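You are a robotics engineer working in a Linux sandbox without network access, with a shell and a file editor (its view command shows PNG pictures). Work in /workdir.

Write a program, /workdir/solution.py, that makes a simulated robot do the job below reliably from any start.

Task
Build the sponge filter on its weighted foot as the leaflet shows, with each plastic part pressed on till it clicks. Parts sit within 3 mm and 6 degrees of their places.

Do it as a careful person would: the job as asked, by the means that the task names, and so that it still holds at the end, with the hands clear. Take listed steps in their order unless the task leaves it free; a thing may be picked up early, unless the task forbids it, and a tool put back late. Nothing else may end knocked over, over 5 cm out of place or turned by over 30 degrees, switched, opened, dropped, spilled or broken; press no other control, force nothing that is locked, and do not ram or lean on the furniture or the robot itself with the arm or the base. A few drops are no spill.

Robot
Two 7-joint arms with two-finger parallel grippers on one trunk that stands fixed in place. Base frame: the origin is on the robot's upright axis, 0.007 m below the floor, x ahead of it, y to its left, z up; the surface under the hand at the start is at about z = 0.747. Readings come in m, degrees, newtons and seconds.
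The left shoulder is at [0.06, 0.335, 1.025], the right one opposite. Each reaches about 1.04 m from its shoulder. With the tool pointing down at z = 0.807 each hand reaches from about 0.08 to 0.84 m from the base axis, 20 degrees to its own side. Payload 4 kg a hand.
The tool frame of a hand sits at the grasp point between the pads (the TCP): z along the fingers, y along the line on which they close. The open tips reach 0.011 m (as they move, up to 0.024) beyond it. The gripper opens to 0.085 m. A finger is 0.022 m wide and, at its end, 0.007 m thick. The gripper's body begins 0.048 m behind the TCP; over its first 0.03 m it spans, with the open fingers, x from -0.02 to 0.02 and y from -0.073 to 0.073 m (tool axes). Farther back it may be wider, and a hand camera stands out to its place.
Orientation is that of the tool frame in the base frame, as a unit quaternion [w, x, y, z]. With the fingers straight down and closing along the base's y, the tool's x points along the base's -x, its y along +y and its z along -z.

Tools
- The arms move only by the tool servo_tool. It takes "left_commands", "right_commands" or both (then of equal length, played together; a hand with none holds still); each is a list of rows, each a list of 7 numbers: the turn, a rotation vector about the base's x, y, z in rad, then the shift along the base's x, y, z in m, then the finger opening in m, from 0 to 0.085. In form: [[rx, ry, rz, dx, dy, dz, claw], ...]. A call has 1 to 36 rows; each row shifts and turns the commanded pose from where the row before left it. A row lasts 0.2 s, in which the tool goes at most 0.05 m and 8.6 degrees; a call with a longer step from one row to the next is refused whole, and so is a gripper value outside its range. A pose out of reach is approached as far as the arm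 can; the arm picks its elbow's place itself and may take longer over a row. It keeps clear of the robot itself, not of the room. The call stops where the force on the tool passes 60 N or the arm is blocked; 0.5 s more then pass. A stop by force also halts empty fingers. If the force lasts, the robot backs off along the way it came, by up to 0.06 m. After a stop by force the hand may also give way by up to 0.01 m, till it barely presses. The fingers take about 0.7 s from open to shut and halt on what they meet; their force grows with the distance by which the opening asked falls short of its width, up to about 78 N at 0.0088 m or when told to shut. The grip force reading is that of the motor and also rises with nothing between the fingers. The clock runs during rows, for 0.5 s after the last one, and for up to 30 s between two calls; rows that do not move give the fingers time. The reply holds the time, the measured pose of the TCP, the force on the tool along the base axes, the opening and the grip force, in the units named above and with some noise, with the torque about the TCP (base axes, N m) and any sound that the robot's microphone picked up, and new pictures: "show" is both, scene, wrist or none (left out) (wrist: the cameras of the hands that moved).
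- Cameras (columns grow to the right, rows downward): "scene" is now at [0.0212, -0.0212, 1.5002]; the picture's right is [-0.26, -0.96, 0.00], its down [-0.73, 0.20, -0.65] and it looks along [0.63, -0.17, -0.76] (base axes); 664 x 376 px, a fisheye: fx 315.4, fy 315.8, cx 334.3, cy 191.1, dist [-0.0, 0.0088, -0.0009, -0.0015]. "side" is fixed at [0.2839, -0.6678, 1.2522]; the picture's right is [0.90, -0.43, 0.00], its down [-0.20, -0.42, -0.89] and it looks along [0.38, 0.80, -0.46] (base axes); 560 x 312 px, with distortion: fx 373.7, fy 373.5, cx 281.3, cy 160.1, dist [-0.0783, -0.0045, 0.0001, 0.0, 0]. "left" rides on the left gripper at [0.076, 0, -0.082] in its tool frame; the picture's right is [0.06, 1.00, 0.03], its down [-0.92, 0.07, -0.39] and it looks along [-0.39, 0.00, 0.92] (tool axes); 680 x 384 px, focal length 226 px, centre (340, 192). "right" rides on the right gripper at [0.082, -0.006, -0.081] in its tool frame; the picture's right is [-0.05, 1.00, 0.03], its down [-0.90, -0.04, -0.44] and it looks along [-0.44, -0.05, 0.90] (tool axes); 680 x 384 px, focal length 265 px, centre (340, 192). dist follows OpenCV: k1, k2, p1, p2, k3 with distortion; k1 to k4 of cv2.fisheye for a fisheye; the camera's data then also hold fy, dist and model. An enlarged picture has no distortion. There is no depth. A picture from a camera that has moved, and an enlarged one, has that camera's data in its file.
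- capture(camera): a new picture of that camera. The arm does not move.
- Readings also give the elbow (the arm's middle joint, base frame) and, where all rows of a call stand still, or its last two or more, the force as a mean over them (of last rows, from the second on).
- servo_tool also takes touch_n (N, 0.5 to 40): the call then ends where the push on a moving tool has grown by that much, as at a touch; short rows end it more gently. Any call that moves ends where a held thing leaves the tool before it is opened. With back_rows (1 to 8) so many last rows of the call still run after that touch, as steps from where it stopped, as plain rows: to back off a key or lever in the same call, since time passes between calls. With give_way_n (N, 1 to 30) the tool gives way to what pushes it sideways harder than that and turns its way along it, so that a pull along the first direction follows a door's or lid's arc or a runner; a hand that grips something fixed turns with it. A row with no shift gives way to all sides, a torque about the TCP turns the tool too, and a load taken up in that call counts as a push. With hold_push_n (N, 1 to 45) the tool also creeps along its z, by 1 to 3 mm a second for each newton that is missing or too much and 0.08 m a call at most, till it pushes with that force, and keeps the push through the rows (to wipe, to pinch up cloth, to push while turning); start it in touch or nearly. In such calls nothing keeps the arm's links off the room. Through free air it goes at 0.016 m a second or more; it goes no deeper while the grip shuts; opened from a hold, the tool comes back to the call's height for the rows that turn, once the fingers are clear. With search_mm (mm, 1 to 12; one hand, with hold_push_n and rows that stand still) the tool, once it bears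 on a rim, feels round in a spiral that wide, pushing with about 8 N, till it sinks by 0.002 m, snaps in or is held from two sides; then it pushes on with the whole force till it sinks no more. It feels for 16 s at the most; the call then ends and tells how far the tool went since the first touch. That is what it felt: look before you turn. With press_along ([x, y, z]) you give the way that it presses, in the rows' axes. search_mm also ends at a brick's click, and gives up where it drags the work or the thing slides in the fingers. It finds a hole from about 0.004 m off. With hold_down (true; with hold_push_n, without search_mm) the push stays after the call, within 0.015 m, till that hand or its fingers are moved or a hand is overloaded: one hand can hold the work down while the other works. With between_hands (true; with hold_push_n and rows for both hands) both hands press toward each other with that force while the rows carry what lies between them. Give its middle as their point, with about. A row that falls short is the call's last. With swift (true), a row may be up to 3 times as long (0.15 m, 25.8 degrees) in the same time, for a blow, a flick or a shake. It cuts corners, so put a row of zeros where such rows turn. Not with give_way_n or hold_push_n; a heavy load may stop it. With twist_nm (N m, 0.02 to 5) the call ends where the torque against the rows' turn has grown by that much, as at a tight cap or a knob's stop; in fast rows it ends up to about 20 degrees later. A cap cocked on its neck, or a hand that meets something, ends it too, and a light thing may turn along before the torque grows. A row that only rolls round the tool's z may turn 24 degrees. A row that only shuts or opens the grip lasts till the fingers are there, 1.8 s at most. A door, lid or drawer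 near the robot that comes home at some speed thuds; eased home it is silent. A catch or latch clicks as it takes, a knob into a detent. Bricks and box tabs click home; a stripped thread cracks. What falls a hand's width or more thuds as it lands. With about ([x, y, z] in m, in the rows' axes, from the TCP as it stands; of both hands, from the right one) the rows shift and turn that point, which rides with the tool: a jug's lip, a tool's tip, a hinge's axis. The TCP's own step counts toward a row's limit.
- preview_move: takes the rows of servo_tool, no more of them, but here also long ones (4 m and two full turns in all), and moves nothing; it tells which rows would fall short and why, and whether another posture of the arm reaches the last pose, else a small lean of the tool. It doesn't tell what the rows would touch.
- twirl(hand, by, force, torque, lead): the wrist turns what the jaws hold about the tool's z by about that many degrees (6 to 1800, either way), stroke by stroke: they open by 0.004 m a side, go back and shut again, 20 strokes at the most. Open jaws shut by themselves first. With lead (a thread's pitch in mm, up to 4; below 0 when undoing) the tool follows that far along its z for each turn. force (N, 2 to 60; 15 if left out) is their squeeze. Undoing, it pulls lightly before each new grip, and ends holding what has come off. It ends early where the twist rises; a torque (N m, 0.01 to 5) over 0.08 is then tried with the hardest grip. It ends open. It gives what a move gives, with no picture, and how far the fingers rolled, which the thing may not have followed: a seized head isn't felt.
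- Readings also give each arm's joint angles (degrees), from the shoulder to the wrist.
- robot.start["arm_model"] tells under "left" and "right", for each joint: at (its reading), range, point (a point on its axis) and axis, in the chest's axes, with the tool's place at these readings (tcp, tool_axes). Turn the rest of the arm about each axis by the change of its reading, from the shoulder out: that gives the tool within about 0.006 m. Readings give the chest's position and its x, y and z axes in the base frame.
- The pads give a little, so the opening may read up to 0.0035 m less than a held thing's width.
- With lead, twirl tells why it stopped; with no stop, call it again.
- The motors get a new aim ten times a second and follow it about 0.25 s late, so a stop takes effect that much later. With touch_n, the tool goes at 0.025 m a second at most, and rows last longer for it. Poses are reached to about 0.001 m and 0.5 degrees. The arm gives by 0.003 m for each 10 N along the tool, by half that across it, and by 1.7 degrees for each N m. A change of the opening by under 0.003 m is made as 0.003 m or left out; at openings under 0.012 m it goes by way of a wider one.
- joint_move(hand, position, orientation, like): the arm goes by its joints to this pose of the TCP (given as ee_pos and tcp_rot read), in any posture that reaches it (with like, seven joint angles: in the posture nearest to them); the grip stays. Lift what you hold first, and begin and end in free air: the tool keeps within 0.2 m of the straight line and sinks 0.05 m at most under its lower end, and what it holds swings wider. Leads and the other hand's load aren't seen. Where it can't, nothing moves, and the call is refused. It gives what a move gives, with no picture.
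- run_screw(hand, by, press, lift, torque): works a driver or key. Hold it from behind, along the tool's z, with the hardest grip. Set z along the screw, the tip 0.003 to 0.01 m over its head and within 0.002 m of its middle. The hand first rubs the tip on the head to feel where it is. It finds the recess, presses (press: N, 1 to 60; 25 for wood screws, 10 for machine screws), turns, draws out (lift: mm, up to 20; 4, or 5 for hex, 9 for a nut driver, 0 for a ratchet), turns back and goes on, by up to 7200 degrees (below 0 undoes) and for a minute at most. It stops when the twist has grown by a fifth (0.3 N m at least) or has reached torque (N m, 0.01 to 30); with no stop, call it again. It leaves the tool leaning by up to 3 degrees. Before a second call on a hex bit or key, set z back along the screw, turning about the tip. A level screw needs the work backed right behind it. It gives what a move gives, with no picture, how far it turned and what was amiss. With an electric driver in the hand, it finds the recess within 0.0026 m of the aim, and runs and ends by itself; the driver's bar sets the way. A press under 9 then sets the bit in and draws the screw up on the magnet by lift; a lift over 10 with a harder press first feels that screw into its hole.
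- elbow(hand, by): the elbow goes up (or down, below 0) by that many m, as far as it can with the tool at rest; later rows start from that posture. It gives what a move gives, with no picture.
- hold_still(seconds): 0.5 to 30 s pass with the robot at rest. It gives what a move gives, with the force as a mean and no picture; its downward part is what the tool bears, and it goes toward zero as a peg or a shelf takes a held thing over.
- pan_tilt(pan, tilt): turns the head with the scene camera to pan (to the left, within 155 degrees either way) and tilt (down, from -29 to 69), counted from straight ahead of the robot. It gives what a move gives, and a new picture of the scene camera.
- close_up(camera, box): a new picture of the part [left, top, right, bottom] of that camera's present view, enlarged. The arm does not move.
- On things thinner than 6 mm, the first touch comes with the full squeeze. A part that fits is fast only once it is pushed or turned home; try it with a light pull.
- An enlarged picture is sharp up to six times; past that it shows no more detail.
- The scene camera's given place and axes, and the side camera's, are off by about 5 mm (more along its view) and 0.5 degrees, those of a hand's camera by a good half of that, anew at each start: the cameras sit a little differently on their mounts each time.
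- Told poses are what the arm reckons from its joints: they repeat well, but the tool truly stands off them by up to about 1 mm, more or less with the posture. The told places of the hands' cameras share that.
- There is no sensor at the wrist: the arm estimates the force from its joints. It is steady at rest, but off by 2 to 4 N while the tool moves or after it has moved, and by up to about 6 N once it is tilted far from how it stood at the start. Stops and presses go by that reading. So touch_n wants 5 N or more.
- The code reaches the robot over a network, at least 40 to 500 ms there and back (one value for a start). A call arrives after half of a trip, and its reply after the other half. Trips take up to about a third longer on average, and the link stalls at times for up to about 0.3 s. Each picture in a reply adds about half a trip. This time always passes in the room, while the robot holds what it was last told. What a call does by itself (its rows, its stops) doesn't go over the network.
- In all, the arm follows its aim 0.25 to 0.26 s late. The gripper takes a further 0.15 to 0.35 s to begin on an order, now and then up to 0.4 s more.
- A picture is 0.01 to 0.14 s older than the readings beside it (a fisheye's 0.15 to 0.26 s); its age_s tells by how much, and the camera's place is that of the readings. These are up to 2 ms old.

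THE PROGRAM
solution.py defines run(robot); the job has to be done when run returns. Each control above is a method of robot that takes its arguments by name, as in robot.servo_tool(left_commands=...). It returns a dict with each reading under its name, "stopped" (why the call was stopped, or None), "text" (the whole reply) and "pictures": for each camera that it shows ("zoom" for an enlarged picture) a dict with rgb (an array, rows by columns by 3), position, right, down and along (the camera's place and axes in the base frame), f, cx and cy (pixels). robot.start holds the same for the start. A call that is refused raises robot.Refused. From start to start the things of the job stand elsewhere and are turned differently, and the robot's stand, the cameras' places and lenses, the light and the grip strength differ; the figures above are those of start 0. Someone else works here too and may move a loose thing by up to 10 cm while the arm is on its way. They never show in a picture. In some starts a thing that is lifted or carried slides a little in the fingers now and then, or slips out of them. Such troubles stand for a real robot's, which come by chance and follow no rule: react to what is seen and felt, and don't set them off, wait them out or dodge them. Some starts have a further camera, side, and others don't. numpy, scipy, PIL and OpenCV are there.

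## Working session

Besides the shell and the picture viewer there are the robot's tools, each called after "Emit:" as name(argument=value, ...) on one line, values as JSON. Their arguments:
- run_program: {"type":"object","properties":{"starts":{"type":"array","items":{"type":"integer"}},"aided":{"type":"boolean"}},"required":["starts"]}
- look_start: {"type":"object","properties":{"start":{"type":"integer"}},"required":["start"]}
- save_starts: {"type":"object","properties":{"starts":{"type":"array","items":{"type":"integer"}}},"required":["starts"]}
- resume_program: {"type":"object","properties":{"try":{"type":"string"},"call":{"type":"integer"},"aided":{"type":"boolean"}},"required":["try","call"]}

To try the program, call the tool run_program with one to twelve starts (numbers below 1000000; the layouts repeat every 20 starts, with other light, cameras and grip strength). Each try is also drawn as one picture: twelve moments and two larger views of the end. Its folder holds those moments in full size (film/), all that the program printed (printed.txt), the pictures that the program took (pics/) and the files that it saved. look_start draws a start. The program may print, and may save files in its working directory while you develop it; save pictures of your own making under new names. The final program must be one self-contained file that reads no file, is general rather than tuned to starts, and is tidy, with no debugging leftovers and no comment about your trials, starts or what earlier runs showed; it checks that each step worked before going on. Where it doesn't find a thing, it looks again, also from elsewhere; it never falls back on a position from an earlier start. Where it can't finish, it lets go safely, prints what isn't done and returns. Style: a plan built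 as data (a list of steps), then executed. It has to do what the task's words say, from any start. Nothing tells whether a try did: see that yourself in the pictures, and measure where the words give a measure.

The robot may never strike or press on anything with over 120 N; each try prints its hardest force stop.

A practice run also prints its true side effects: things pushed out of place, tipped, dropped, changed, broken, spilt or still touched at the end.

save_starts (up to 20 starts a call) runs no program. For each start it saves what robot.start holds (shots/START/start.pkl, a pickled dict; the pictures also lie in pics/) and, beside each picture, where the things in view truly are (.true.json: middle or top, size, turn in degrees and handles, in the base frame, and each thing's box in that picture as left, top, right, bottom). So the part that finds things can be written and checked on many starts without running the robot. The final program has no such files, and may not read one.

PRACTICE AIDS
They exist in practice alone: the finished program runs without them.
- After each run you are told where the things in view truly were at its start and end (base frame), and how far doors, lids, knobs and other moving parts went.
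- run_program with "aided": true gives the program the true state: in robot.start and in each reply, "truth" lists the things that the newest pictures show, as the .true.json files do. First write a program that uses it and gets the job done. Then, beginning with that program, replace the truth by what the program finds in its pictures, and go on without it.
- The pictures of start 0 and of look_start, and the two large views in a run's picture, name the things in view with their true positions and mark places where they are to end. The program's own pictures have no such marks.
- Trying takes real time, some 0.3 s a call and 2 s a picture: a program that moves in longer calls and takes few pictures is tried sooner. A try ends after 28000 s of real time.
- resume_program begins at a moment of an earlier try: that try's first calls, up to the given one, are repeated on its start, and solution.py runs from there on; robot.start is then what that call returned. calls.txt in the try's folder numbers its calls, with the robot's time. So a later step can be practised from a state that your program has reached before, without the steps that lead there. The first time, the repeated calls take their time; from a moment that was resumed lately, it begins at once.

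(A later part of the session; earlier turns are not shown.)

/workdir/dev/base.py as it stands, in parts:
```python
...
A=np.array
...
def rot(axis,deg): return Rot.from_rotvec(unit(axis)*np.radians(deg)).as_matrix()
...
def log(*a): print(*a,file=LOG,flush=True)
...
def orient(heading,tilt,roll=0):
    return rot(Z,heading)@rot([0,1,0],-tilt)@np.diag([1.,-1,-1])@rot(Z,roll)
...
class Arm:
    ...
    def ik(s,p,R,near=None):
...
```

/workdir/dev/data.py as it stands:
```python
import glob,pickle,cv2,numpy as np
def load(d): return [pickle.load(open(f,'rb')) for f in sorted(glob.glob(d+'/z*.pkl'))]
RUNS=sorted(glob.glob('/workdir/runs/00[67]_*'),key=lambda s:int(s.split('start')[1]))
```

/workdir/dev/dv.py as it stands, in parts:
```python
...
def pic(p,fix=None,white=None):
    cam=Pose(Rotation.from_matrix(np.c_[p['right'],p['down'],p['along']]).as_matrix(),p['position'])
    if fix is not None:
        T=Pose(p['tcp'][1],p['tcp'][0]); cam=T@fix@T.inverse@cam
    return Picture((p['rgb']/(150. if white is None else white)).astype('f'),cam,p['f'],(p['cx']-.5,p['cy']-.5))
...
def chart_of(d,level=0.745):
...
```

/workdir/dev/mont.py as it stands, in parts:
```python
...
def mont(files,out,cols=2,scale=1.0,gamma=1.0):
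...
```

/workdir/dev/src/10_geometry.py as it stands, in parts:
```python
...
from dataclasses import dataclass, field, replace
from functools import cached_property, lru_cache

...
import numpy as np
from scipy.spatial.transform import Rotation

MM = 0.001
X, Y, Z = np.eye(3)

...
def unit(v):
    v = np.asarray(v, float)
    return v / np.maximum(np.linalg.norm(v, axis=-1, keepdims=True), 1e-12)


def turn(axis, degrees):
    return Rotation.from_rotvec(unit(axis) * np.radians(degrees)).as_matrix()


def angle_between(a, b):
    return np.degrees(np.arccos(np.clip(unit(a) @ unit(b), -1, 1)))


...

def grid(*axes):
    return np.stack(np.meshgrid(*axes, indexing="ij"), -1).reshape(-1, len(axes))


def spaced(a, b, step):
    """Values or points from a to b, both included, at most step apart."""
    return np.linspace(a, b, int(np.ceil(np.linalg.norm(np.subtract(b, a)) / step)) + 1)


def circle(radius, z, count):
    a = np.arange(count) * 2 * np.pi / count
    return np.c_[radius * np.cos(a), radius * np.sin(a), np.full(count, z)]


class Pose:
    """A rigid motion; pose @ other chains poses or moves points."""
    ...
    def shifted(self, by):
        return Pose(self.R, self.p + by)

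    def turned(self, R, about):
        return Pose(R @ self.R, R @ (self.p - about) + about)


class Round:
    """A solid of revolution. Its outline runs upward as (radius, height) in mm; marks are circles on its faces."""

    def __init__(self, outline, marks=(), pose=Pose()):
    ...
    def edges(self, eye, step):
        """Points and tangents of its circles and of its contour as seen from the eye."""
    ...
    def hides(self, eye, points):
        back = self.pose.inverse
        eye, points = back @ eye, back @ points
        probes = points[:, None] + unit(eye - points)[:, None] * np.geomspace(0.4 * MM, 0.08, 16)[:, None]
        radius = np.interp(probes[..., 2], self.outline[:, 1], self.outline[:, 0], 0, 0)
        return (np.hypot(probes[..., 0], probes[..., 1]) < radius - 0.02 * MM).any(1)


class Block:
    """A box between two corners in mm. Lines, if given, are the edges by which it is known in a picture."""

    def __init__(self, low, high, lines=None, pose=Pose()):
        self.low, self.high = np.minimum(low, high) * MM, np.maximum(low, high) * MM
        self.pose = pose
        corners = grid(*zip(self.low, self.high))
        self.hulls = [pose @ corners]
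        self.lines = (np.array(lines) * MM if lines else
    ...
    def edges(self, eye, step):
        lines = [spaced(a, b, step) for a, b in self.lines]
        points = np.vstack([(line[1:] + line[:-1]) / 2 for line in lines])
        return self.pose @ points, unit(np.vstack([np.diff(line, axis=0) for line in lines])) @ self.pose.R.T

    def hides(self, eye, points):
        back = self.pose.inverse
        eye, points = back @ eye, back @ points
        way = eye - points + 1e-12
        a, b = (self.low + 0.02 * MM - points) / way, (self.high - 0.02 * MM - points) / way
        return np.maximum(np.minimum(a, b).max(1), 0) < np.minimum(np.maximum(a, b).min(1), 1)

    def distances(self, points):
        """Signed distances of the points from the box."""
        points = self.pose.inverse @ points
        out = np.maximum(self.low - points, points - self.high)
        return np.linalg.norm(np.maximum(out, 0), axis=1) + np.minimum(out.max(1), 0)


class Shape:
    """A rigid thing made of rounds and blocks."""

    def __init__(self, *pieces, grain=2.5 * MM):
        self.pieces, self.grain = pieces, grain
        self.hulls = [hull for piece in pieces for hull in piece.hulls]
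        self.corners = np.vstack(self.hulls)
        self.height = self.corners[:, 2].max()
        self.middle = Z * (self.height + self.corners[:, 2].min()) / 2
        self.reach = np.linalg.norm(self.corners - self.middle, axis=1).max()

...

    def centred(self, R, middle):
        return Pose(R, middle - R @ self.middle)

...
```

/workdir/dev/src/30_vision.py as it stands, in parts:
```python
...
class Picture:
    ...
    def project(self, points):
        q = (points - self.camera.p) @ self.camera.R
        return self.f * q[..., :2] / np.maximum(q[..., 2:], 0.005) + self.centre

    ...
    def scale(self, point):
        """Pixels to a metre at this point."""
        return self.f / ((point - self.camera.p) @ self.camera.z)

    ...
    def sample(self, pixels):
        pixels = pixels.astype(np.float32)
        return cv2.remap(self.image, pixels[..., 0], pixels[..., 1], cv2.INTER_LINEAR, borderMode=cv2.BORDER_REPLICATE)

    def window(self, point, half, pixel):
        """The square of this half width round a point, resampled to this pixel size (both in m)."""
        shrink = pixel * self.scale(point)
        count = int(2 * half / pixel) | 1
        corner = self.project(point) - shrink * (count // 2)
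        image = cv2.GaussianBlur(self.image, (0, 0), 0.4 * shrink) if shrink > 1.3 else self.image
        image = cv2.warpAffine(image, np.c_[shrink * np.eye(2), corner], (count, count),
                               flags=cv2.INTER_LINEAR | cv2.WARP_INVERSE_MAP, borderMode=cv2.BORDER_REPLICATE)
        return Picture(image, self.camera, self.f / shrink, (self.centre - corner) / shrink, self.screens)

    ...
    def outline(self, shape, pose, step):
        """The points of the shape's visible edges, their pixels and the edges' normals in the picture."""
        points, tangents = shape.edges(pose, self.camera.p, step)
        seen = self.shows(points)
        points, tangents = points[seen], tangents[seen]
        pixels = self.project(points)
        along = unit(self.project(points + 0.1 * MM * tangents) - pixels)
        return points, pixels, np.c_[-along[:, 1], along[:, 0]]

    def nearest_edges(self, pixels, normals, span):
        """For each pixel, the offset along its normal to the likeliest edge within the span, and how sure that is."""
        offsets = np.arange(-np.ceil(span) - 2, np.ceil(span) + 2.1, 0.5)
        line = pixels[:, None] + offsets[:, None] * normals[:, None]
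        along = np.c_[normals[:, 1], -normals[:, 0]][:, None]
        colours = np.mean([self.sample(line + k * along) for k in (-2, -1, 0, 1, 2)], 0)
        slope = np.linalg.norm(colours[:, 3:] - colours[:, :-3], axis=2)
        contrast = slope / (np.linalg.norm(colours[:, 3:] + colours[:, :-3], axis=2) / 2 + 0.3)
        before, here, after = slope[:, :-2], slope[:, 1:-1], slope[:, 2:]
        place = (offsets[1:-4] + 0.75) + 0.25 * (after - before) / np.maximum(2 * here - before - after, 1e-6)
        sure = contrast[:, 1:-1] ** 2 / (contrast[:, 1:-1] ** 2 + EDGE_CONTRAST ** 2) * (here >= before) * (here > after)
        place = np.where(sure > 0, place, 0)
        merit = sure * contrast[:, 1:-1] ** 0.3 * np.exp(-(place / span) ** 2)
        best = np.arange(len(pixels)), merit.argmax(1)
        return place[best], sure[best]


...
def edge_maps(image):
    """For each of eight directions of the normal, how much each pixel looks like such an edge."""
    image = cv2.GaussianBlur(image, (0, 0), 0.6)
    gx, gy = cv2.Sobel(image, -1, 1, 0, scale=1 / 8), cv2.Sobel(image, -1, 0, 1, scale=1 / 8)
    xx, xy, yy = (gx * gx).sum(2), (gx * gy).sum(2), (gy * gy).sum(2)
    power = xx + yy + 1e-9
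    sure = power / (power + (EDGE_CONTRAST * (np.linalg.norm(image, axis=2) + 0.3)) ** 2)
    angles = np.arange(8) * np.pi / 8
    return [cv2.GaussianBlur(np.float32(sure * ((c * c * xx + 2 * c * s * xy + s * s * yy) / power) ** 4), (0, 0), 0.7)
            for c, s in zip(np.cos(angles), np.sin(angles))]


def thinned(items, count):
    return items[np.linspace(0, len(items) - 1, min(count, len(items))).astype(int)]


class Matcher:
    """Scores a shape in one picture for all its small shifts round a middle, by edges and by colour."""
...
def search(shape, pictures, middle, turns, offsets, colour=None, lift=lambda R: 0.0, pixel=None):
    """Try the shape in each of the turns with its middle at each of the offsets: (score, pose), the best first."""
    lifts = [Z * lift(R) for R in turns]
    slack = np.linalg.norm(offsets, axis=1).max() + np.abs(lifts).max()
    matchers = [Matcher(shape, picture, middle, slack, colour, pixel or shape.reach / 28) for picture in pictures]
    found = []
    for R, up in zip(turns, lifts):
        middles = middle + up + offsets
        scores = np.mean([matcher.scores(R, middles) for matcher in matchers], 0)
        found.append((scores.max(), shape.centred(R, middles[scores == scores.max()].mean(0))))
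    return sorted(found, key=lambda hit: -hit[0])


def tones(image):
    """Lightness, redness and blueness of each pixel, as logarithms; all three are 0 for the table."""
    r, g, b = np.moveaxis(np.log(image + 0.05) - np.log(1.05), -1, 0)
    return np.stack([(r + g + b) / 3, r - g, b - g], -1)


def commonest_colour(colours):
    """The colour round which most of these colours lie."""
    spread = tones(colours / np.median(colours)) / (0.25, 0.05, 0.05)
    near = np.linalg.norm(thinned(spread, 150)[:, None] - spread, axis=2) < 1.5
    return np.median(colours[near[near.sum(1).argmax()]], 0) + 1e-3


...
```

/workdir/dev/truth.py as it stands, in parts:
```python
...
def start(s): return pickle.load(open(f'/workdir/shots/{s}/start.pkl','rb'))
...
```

View /workdir/v/a.png

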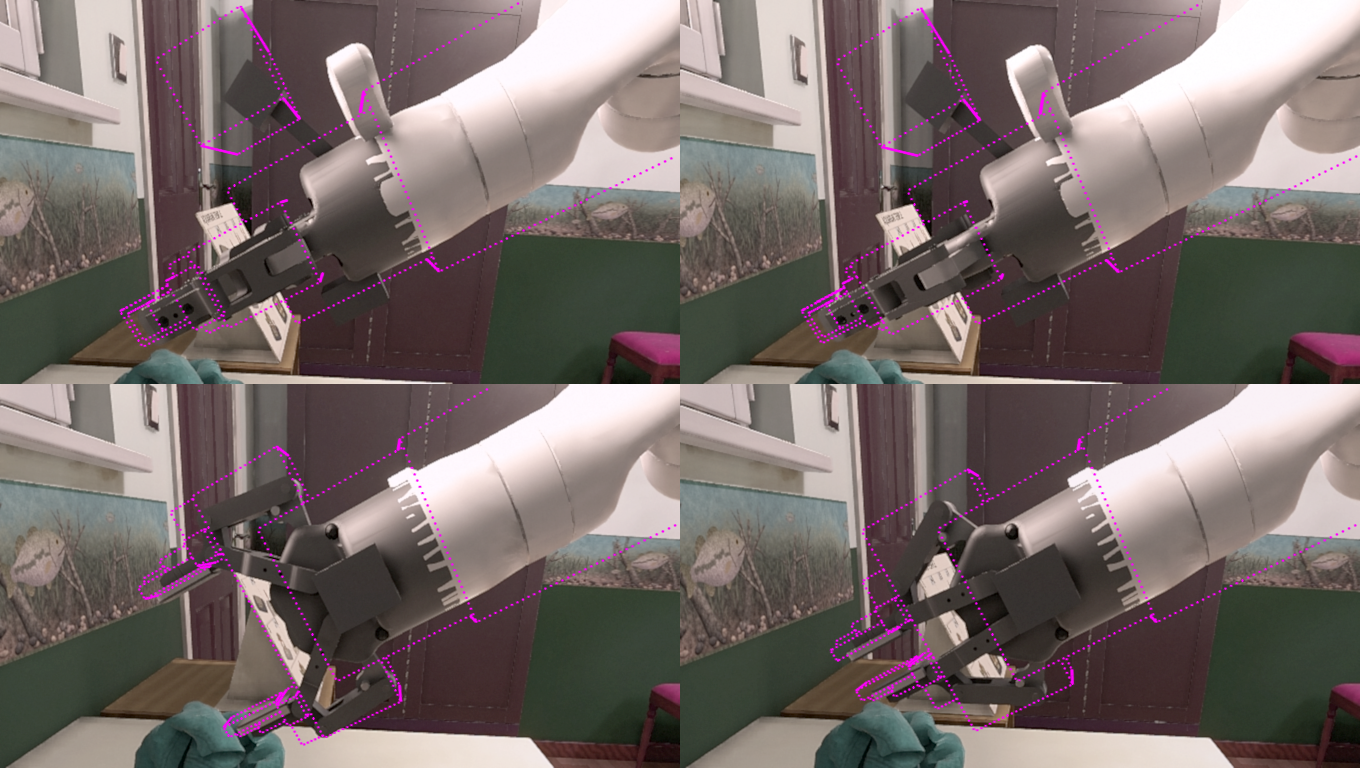

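```bash
cd /tmp && cat > t.py <<'EOF'
exec(open('/workdir/dev/base.py').read())
import re
np.set_printoptions(precision=2,suppress=True,linewidth=200)
s=pickle.load(open('/workdir/shots/0/start.pkl','rb')); arm=Arm(s['arm_model']['right'],A(s['chest position']))
def jac(q):
    R=np.eye(3); p=arm.S.copy(); ax=[];pt=[]
    for k,(a,l) in enumerate(zip([Z,[0,1,0]]*3+[Z],(0,0,arm.l1,0,arm.l2,0,arm.l3))):
        ax.append(R@a); pt.append(p.copy()); R=R@rot(a,q[k]*arm.sign[k]); p=p+R[:,2]*l
    return np.array([np.r_[a,np.cross(a,p-o)] for a,o in zip(ax,pt)]).T,p
print(arm.sign,arm.R0,arm.S)
for st_,lvl in((0,.747),(2,.734)):
    M=[];y=[]
    for l in open(f'/workdir/runs/010_start{st_}/log.txt'):
        if not re.match(r'\d+ \d ',l): continue
        v=A([float(x) for x in re.findall(r'-?\d+\.?\d*',l)]); tilt,k=v[:2]; R=orient(50,tilt)
        if v[10]<12: continue
        q,_=arm.ik(A([.46,0,lvl+.02]),R); J,p=jac(q)
        dF=-Z*6*(k+1); r=R[:,2]*.156; w=.03*np.cross(r,dF); d=.00015*dF+.00015*R[:,2]*(R[:,2]@dF)+np.cross(w,r)
        e=np.r_[R@np.radians(v[5:8])-w,v[2:5]/1000-d]; W=np.r_[R@v[11:14],v[8:11]-([0,2,0] if st_ else 0)]
        sc=A([.2]*3+[1]*3); M.append(sc[:,None]*J*(J.T@W)); y.append(sc*e)
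    M=np.vstack(M); y=np.hstack(y)
    G=np.c_[M[:,:4].sum(1),M[:,4:].sum(1)]; c=np.linalg.lstsq(G,y,rcond=None)[0]; print(1/c, np.std(G@c-y)*1000); print(np.c_[(G@c).reshape(-1,6),y.reshape(-1,6)][1::3]*1000)
    G=np.c_[M[:,:2].sum(1),M[:,2:4].sum(1),M[:,4:].sum(1)]; c3=np.linalg.lstsq(G,y,rcond=None)[0]; print(1/c3, np.std(G@c3-y)*1000)
q,_=arm.ik(A([.6346,.0453,.842]),orient(33.4,70)); J,p=jac(q); print(J@np.diag([c[0]]*4+[c[1]]*3)@J.T@[0.1,0,0,-14,-9.7,42]*1000)
EOF
python3 t.py
```

```text
[ 1.  1. -1.  1. -1.  1. -1.] [[-1. -0. -0.]
 [ 0. -1. -0.]
 [-0. -0.  1.]] [ 0.06 -0.34  1.02]
[675.45 948.52] 1.471621453340103
[[ 3.88 -5.06  0.41  7.54  7.12 12.14  4.48 -4.28  0.35  5.37  6.23 14.36]
 [ 2.2  -2.57  0.42  3.86  5.    6.63  1.08 -1.21 -0.38  2.66  3.07  6.52]
 [ 3.76 -4.38  0.82  6.48  8.67 11.15  3.87 -3.49  0.01  5.11  5.84 13.04]]
[ 513.22 4725.22  523.85] 0.8105085687566812
[780.24 394.35] 1.7566086349843937
[[ 4.12 -3.79  0.63  2.84  4.71 10.99  5.56 -4.54  1.08  2.66  3.07 12.72]
 [ 9.73 -9.3   1.14  7.69 10.86 26.08 11.73 -9.81  1.81  5.51  6.44 28.14]
 [ 6.06 -7.45  1.09  9.94 10.92 16.23  5.23 -6.52  0.84  6.29  8.37 18.1 ]
 [ 2.12 -2.37  0.63  3.64  4.78  6.76  3.6  -3.86 -0.08  3.9   4.78 10.84]]
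[ 626.85 1816.04  404.73] 1.5037162565051463
[ 36.31 -58.41  -0.63  10.72   6.79  33.63]
```

```bash
cd /workdir
cat > /tmp/t.py <<'EOF'
exec(open('/workdir/dev/dv.py').read())
out=[]
for d in (RUNS[3],RUNS[1]):
    D=load(d); T=D[-1]['truth']; L=T['sponge filter leaflet']; P=pic([p for p in D if p['tag']=='leaflet'][0]); print(L['centre'],L['yaw'],L['foot_top_z'])
    R=turn(Z,L['yaw']); lean=28
    up=R@np.array([0,np.sin(np.radians(lean)),np.cos(np.radians(lean))]); o=np.r_[L['centre'][:2],L['foot_top_z'][0]]-R[:,1]*.0965
    u,v=np.meshgrid(np.arange(-230,230,2/3)*MM,np.arange(320,-20,-2/3)*MM)
    im=P.sample(P.project(o+u[...,None]*R[:,0]+v[...,None]*up)); im=(np.clip(im*170,0,255)).astype('uint8')[...,::-1].copy()
    for x in range(-200,201,100): cv2.line(im,(int((x+230)*1.5),0),(int((x+230)*1.5),12),(0,0,255))
    for y in range(0,301,50): cv2.line(im,(0,int((320-y)*1.5)),(12,int((320-y)*1.5)),(0,0,255))
    out.append(im)
for d in (RUNS[3],RUNS[1]):
    D=load(d); T=D[-1]['truth']; B=T['tube board']; R=turn(Z,B['yaw']); o=np.r_[B['centre'][:2],B['foot_top_z'][0]+.009]
    ch,_,Ps=chart_of(d,o[2])
    u,v=np.meshgrid(np.arange(-172,173,.5)*MM,np.arange(127,-128,-.5)*MM)
    im=ch.sample(ch.project(o+u[...,None]*R[:,0]+v[...,None]*R[:,1])); im=(np.clip(im*200,0,255)).astype('uint8')[...,::-1].copy()
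    cv2.rectangle(im,(344-160,254-210),(344+160,254+210),(255,0,255)); out.append(im)
mont(out,'v/a.png',2)
EOF
python3 /tmp/t.py
```

```text
[0.952, 0.082, 0.874] -92.0 [0.741, 1.007]
[0.884, -0.001, 0.864] -94.0 [0.732, 0.997]
```

View /workdir/v/a.png

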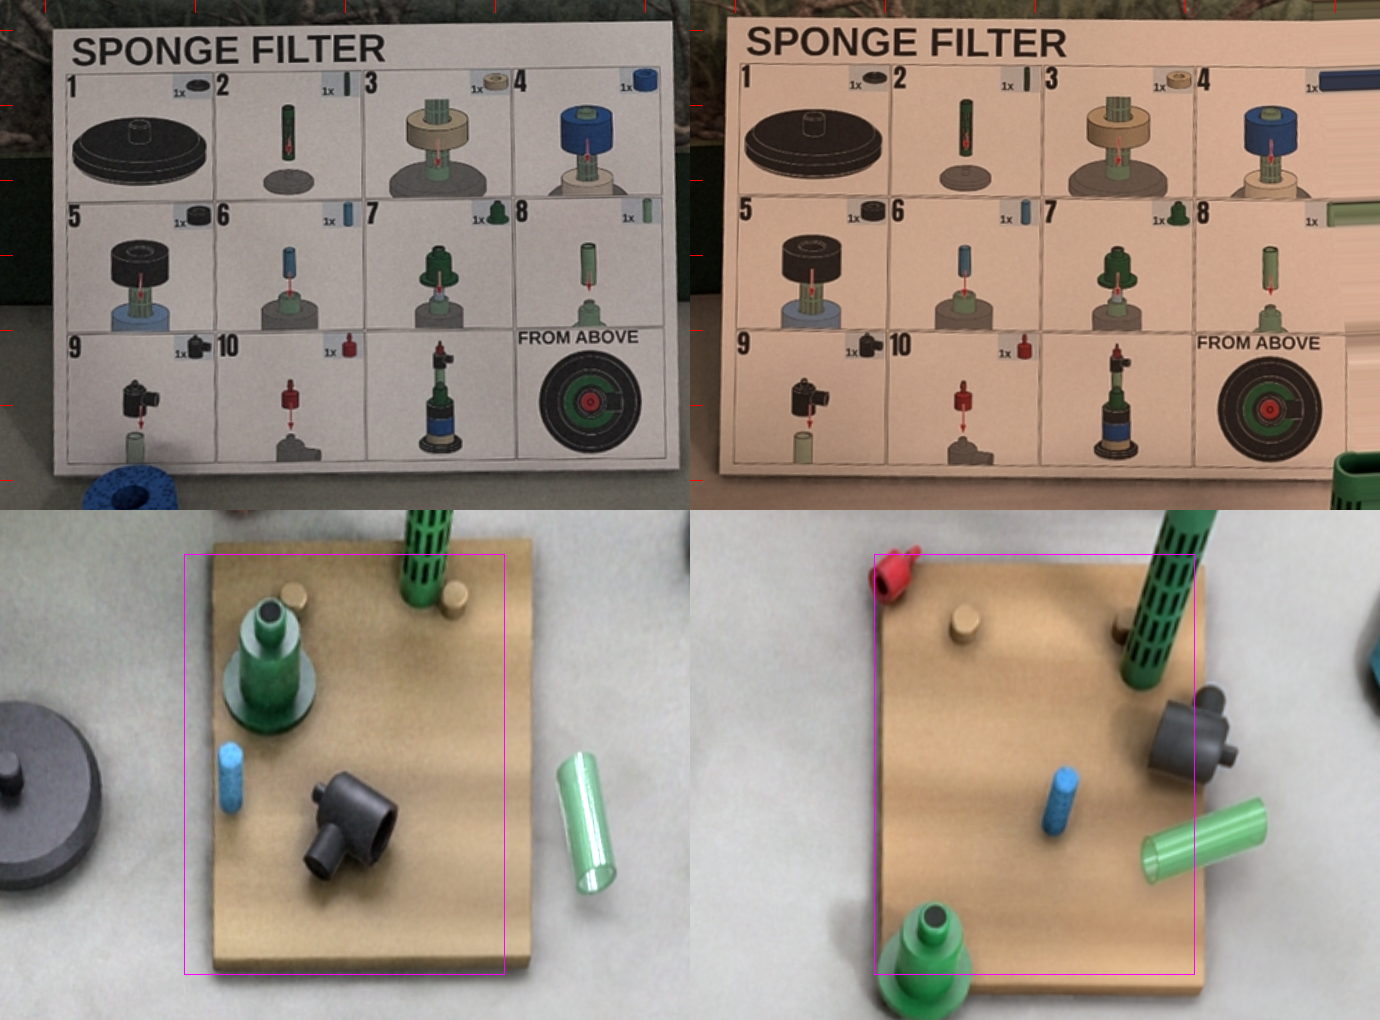

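```bash
cd /workdir && cp -r dev/src dev/src_old && python3 - <<'EOF'
import re
p='/workdir/dev/src/10_geometry.py'; s=open(p).read()
s=s.replace('''    return Rotation.from_rotvec(unit(axis) * np.radians(degrees)).as_matrix()
''','''    return cv2.Rodrigues(np.radians(degrees) * np.asarray(axis, float))[0]


def rotation_vector(R):
    return Rotation.from_matrix(R).as_rotvec()


def pointing(heading, tilt, roll=0):
    """The turn of a tool that points this far up from straight down; unrolled, it has its camera on top."""
    return turn(Z, heading) @ turn(Y, -tilt) @ turn(X, 180) @ turn(Z, roll)
''')
s=s.replace('''def grid(*axes):''','''def level_part(v):
    return v * (1, 1, 0)


def grid(*axes):''')
s=s.replace('''def circle(radius''','''def thinned(items, count):
    return items[np.linspace(0, len(items) - 1, min(count, len(items))).astype(int)]


def circle(radius''')
s=s.replace('''        return Pose(R @ self.R, R @ (self.p - about) + about)
''','''        return Pose(R @ self.R, R @ (self.p - about) + about)

    def way_to(self, other):
        """The rotation vector and the shift that lead to the other pose."""
        return np.r_[rotation_vector(other.R @ self.R.T), other.p - self.p]
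''')
a=s.index('        probes = points[:, None]'); b=s.index('class Block')
s=s[:a]+'''        (r0, z0), (r1, z1) = np.transpose(self.bands, (1, 2, 0))[..., None]
        (x, y, z), (dx, dy, dz) = points.T, unit(eye - points).T + 1e-9
        enter, leave = np.sort([(z0 - z) / dz, (z1 - z) / dz], 0).clip(0.4 * MM, np.linalg.norm(eye - points, axis=1))
        probes = np.array([enter, leave, np.clip(-(x * dx + y * dy) / (dx * dx + dy * dy), enter, leave)])
        radius = r0 + (r1 - r0) * (z + probes * dz - z0) / (z1 - z0)
        return ((np.hypot(x + probes * dx, y + probes * dy) < radius - 0.02 * MM) & (enter < leave)).any((0, 1))


'''+s[b:]
a=s.index('    def distances(self'); b=s.index('class Shape')
s=s[:a].rstrip()+'\n\n\n'+s[b:]
s=s.replace('''        self.middle = Z * (self.height + self.corners[:, 2].min()) / 2''','''        self.middle = Z * (self.height + self.corners[:, 2].min()) / 2''')
s=s.replace('''    def centred(self, R, middle):''','''    def joined(self, other, pose):
        """This shape together with another one at that pose."""
        added = [copy.copy(piece) for piece in other.pieces]
        for piece in added:
            piece.pose, piece.hulls = pose @ piece.pose, [pose @ hull for hull in piece.hulls]
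        return Shape(*self.pieces, *added)

    def centred(self, R, middle):''')
s='import copy\n'+s
open(p,'w').write(s)
EOF
rm dev/src/30_vision.py
cat > dev/src/20_vision.py <<'EOF'
# ---------------------------------------------------------------- pictures and model fitting

EDGE_CONTRAST = 0.035


@dataclass
class Picture:
    """A picture in which the table is about (1, 1, 1).

    Screens are (shape, pose) of what may be in the way; doubt is how far off the camera's place may be.
    """

    image: np.ndarray
    camera: Pose
    f: float
    centre: np.ndarray
    screens: tuple = ()
    doubt: float = 0.5 * MM
    fisheye: list = None

    @property
    def size(self):
        return np.array(self.image.shape[1::-1])

    def behind(self, *screens):
        return replace(self, screens=(*self.screens, *screens))

    def project(self, points):
        q = (points - self.camera.p) @ self.camera.R
        flat = q[..., :2] / np.maximum(q[..., 2:], 0.005)
        if self.fisheye is not None:
            angle = np.arctan(np.linalg.norm(flat, axis=-1, keepdims=True))
            flat = unit(flat) * angle * np.polyval([*self.fisheye[::-1], 1], angle ** 2)
        return self.f * flat + self.centre

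    def ray(self, pixels):
        q = (np.asarray(pixels) - self.centre) / self.f
        return q @ self.camera.R[:, :2].T + self.camera.z

    def on_level(self, pixels, z):
        ray = self.ray(pixels)
        return self.camera.p + ray * (z - self.camera.p[2]) / ray[..., 2:]

    def scale(self, point):
        """Pixels to a metre at this point."""
        return self.f / ((point - self.camera.p) @ self.camera.z)

    def shows(self, points):
        pixels = self.project(points)
        seen = ((pixels > 3) & (pixels < self.size - 4)).all(1)
        for shape, pose in self.screens:
            seen &= ~shape.hides(pose, self.camera.p, points)
        return seen

    def sample(self, pixels):
        u, v = np.atleast_2d(*np.moveaxis(pixels.astype(np.float32), -1, 0))
        colours = cv2.remap(self.image, u, v, cv2.INTER_LINEAR, borderMode=cv2.BORDER_REPLICATE)
        return colours.reshape(pixels.shape[:-1] + self.image.shape[2:])

    def window(self, point, half, pixel):
        """The square of this half width round a point, resampled to this pixel size (both in m)."""
        shrink = pixel * self.scale(point)
        count = int(2 * half / pixel) | 1
        corner = self.project(point) - shrink * (count // 2)
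        image = cv2.GaussianBlur(self.image, (0, 0), 0.4 * shrink) if shrink > 1.3 else self.image
        image = cv2.warpAffine(image, np.c_[shrink * np.eye(2), corner], (count, count),
                               flags=cv2.INTER_LINEAR | cv2.WARP_INVERSE_MAP, borderMode=cv2.BORDER_REPLICATE)
        return replace(self, image=image, f=self.f / shrink, centre=(self.centre - corner) / shrink)

    def silhouette(self, shape, pose):
        mask = np.zeros(self.image.shape[:2], np.uint8)
        for hull in shape.hulls:
            pixels = np.round(np.clip(self.project(pose @ hull), -2e4, 2e4) * 16).astype(np.int32)
            cv2.fillConvexPoly(mask, cv2.convexHull(pixels), 1, shift=4)
        return mask

    def outline(self, shape, pose, step):
        """The points of the shape's visible edges, their pixels and the edges' normals in the picture."""
        points, tangents = shape.edges(pose, self.camera.p, step)
        seen = self.shows(points)
        points, tangents = points[seen], tangents[seen]
        pixels = self.project(points)
        along = unit(self.project(points + 0.1 * MM * tangents) - pixels)
        return points, pixels, np.c_[-along[:, 1], along[:, 0]]

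    def surface(self, shape, pose):
        """Pixels spread over what can be seen of the shape."""
        points = pose @ thinned(shape.skin, 701)
        return self.project(points[self.behind((shape, pose)).shows(points)])

    def nearest_edges(self, pixels, normals, span):
        """For each pixel, the offset along its normal to the likeliest edge within the span, and how sure that is."""
        offsets = np.arange(-np.ceil(span) - 2, np.ceil(span) + 2.1, 0.5)
        line = pixels[:, None] + offsets[:, None] * normals[:, None]
        along = np.c_[normals[:, 1], -normals[:, 0]][:, None]
        colours = np.mean([self.sample(line + k * along) for k in (-2, -1, 0, 1, 2)], 0)
        slope = np.linalg.norm(colours[:, 3:] - colours[:, :-3], axis=2)
        contrast = (slope / (np.linalg.norm(colours[:, 3:] + colours[:, :-3], axis=2) / 2 + 0.3))[:, 1:-1]
        before, here, after = slope[:, :-2], slope[:, 1:-1], slope[:, 2:]
        place = (offsets[1:-4] + 0.75) + 0.25 * (after - before) / np.maximum(2 * here - before - after, 1e-6)
        sure = contrast ** 2 / (contrast ** 2 + EDGE_CONTRAST ** 2) * (here >= before) * (here > after)
        place = np.where(sure > 0, place, 0)
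        best = np.arange(len(pixels)), (sure * contrast ** 0.3 * np.exp(-(place / span) ** 2)).argmax(1)
        return place[best], sure[best]


@dataclass
class Fit:
    """A shape at a pose that may be off by shift (m) along and by swing (degrees) about these axes.

    Once it is refined, support is the share of its edges that the pictures show.
    """

    shape: Shape
    pose: Pose
    shift: object = 0.02
    swing: object = 30
    axes: np.ndarray = field(default_factory=lambda: np.eye(3))
    support: float = 0.0

    @property
    def middle(self):
        return self.pose @ self.shape.middle

    @property
    def firmness(self):
        frame = np.kron(np.eye(2), self.axes)
        return frame / np.r_[np.radians(self.swing) * np.ones(3), self.shift * np.ones(3)] ** 2 @ frame.T


def refine(guesses, pictures, span=2 * MM):
    """Fit the guesses to the edges in the pictures, which may each slide by about their doubt."""
    fits = [replace(guess) for guess in guesses]
    prior = block_diag(*(fit.firmness for fit in fits), *(np.eye(3) / picture.doubt ** 2 for picture in pictures))
    state = np.zeros(len(prior))
    for share in (1, 1, 0.7, 0.5, 0.35, 0.25, 0, 0, 0):
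        normal, right = prior.copy(), -prior @ state
        for i, fit in enumerate(fits):
            met = [[0.0] * 3]
            for k, picture in enumerate(pictures):
                columns = np.r_[6 * i + np.arange(6), 6 * len(fits) + 3 * k + np.arange(3)]
                slide = state[columns[6:]]
                others = [(other.shape, other.pose.shifted(slide)) for other in fits if other is not fit]
                scale = picture.scale(fit.middle)
                points, pixels, normals = picture.behind(*others).outline(fit.shape, fit.pose.shifted(slide), 5 / scale)
                if len(points) < 8:
                    continue
                reach = max(share * span * scale, 2.5)
                offsets, sure = picture.nearest_edges(pixels, normals, reach)
                lean = ((pixels - picture.centre) * normals).sum(1) / picture.f
                pull = (np.c_[normals, -lean] @ picture.camera.R.T) * picture.scale(points)[:, None]
                rows = np.c_[np.cross(points - fit.middle, pull), pull, pull]
                weights = sure / (1 + (2.5 * offsets / reach) ** 2) ** 2 / reach ** 2
                normal[np.ix_(columns, columns)] += rows.T @ (rows * weights[:, None])
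                right[columns] += rows.T @ (offsets * weights)
                met.append(sure * np.exp(-(offsets / max(1.2, 0.25 * MM * scale)) ** 2))
            fit.support = np.concatenate(met).mean()
        change = np.linalg.solve(normal, right)
        state += change
        for fit, (swing, shift) in zip(fits, change[:6 * len(fits)].reshape(-1, 2, 3)):
            fit.pose = fit.pose.turned(cv2.Rodrigues(swing)[0], fit.middle).shifted(shift)
    return fits


def blurred(image, sigma):
    return cv2.GaussianBlur(np.float32(image), (0, 0), sigma)


def grown(mask, pixels):
    return cv2.dilate(mask, cv2.getStructuringElement(cv2.MORPH_ELLIPSE, (2 * pixels + 1,) * 2))


def depth_in(mask):
    """How far each pixel lies inside the mask."""
    return cv2.distanceTransform(np.uint8(mask), cv2.DIST_L2, 5)


def edge_maps(image):
    """For each of eight directions of the normal, how much each pixel looks like such an edge."""
    image = blurred(image, 0.6)
    gx, gy = cv2.Sobel(image, -1, 1, 0, scale=1 / 8), cv2.Sobel(image, -1, 0, 1, scale=1 / 8)
    xx, xy, yy = (gx * gx).sum(2), (gx * gy).sum(2), (gy * gy).sum(2)
    power = xx + yy + 1e-9
    sure = power / (power + (EDGE_CONTRAST * (np.linalg.norm(image, axis=2) + 0.3)) ** 2)
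    angles = np.arange(8) * np.pi / 8
    return [blurred(sure * ((c * c * xx + 2 * c * s * xy + s * s * yy) / power) ** 4, 0.7)
            for c, s in zip(np.cos(angles), np.sin(angles))]


class Matcher:
    """Scores a shape in one picture for small offsets of its middle, by edges and by colour."""

    def __init__(self, shape, picture, middle, offsets, colour, pixel):
        self.shape, self.whole, self.middle, self.colour, self.pixel = shape, picture, middle, colour, pixel
        shifts = (picture.project(middle + offsets) - picture.project(middle)) / (pixel * picture.scale(middle))
        self.slack = int(np.abs(shifts).max()) + 1
        self.shifts = tuple(np.round(shifts).astype(int).T[::-1] + self.slack)
        stretch = np.linalg.norm(picture.ray(picture.project(middle)))
        self.view = picture.window(middle, 1.3 * stretch * shape.reach + (self.slack + 7) * pixel, pixel)
        maps = edge_maps(self.view.image) + ([np.float32(colour(self.view.image))] if colour else [])
        self.maps = np.lib.stride_tricks.sliding_window_view(np.array(maps), (2 * self.slack + 1,) * 2, (1, 2))

    def mean(self, channels, pixels):
        u, v = np.clip(np.round(pixels).astype(int) - self.slack, 0, self.maps.shape[1] - 1).T
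        return self.maps[channels, v, u].sum(0) / (len(pixels) + 3)

    def colour_in(self, mask):
        pixels = thinned(np.argwhere(mask)[:, ::-1], 97)
        points = self.view.camera.p + self.view.ray(pixels) * self.view.f / self.view.scale(self.middle)
        return self.mean(8, pixels[self.whole.shows(points)])

    def scores(self, R):
        pose = self.shape.centred(R, self.middle)
        points, _, normals = self.whole.outline(self.shape, pose, 2.5 * self.pixel)
        channels = np.round(np.arctan2(normals[:, 1], normals[:, 0]) * 8 / np.pi).astype(int) % 8
        score = self.mean(channels, self.view.project(points))
        if self.colour:
            mask = self.view.silhouette(self.shape, pose)
            score = score + 0.6 * (self.colour_in(mask) - self.colour_in(grown(mask, 4) - grown(mask, 1)))
        return score[self.shifts]


def search(shape, pictures, middle, turns, offsets, colour=None, pixel=None):
    """Try the shape in each of the turns with its middle at each of the offsets: (score, pose), the best first."""
    matchers = [Matcher(shape, picture, middle, offsets, colour, pixel or shape.reach / 28) for picture in pictures]
    hits = []
    for R in turns:
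        scores = np.mean([matcher.scores(R) for matcher in matchers], 0)
        hits.append((scores.max(), shape.centred(R, middle + offsets[scores == scores.max()].mean(0))))
    return sorted(hits, key=first, reverse=True)


def offsets_within(extents, step):
    return grid(*(spaced(-extent, extent, step) for extent in extents))


def tones(image):
    """Lightness, redness and blueness of each pixel, as logarithms; all three are 0 for the table."""
    r, g, b = np.moveaxis(np.log((image + 0.05) / 1.05), -1, 0)
    return np.stack([(r + g + b) / 3, r - g, b - g], -1)


def colour_within(lightness, redness, blueness):
    """A function that tells, from 0 to 1, how well pixels keep within these ranges of tones."""
    low, high = np.float32([lightness, redness, blueness]).T

    def likeness(image):
        seen = tones(image)
        beyond = np.maximum(low - seen, seen - high).clip(0) / np.float32([0.2, 0.06, 0.06])
        return np.exp(-(beyond ** 2).sum(-1))

    return likeness


def commonest_colour(colours):
    """The colour round which most of these colours lie."""
    spread = tones(colours / np.median(colours)) / (0.25, 0.05, 0.05)
    near = np.linalg.norm(thinned(spread, 150)[:, None] - spread, axis=2) < 1.5
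    return np.median(colours[near[near.sum(1).argmax()]], 0) + 1e-3
EOF
sed -i 's/^from scipy.spatial.transform import Rotation/from scipy.linalg import block_diag\nfrom scipy.spatial.distance import cdist\nfrom scipy.spatial.transform import Rotation/; s/^from functools import cached_property, lru_cache/from functools import cache, cached_property\nfrom operator import itemgetter/; s/^X, Y, Z = np.eye(3)/X, Y, Z = np.eye(3)\nfirst = itemgetter(0)/' dev/src/10_geometry.py
cat > /tmp/t.py <<'EOF'
exec(open('/workdir/dev/dv.py').read())
P=pickle.load(open('/workdir/dev/poses.pkl','rb'))
for k,v in P.items():
    if 'spout' in str(k):
        R=v[0]; print(str(k)[-28:], 'tilt',round(angle_between(R[:,2],Z)),'spin',round(np.degrees(np.arctan2(R[2,1],-R[2,0]))))
import json
t={}
for f in glob.glob('/workdir/shots/*/pics/000_s*.true.json'):
    for x in json.load(open(f))['things']: t.setdefault(x['name'],{})[f.split('/')[3]]=x.get('tilt')
from collections import Counter
for n in t: print(n,dict(Counter(t[n].values())))
EOF
python3 /tmp/t.py
```

```text
 '/workdir/runs/006_start0') tilt 130 spin 73
 '/workdir/runs/007_start1') tilt 89 spin 78
 '/workdir/runs/007_start2') tilt 90 spin 79
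 '/workdir/runs/007_start3') tilt 90 spin 79
 '/workdir/runs/006_start4') tilt 90 spin 80
 '/workdir/runs/007_start5') tilt 90 spin 80
 '/workdir/runs/007_start7') tilt 90 spin 80
 '/workdir/runs/007_start8') tilt 91 spin 84
'/workdir/runs/007_start11') tilt 90 spin 79
'/workdir/runs/007_start12') tilt 90 spin -79
'/workdir/runs/007_start14') tilt 90 spin 80
'/workdir/runs/007_start16') tilt 90 spin 79
'/workdir/runs/007_start18') tilt 114 spin 82
'/workdir/runs/007_start19') tilt 90 spin 79
weighted filter foot {0: 40}
ceramic ring {0: 36, 13: 2, 12: 2}
coarse sponge {0: 34, 12: 2, 10: 1, 9: 1, 13: 2}
fine sponge {0: 34, 10: 1, 18: 2, 9: 1, 17: 2}
air stone {0: 40}
slotted core {0: 40}
sponge cap {0: 40}
lift tube {90: 40}
outlet spout {90: 35, 91: 2, 108: 1, 130: 1, 115: 1}
air inlet {90: 40}
tube board {0: 37}
sponge board {0: 36}
teal t-shirt {None: 29}
sponge filter leaflet {0: 4}
orange towel {None: 3}
```

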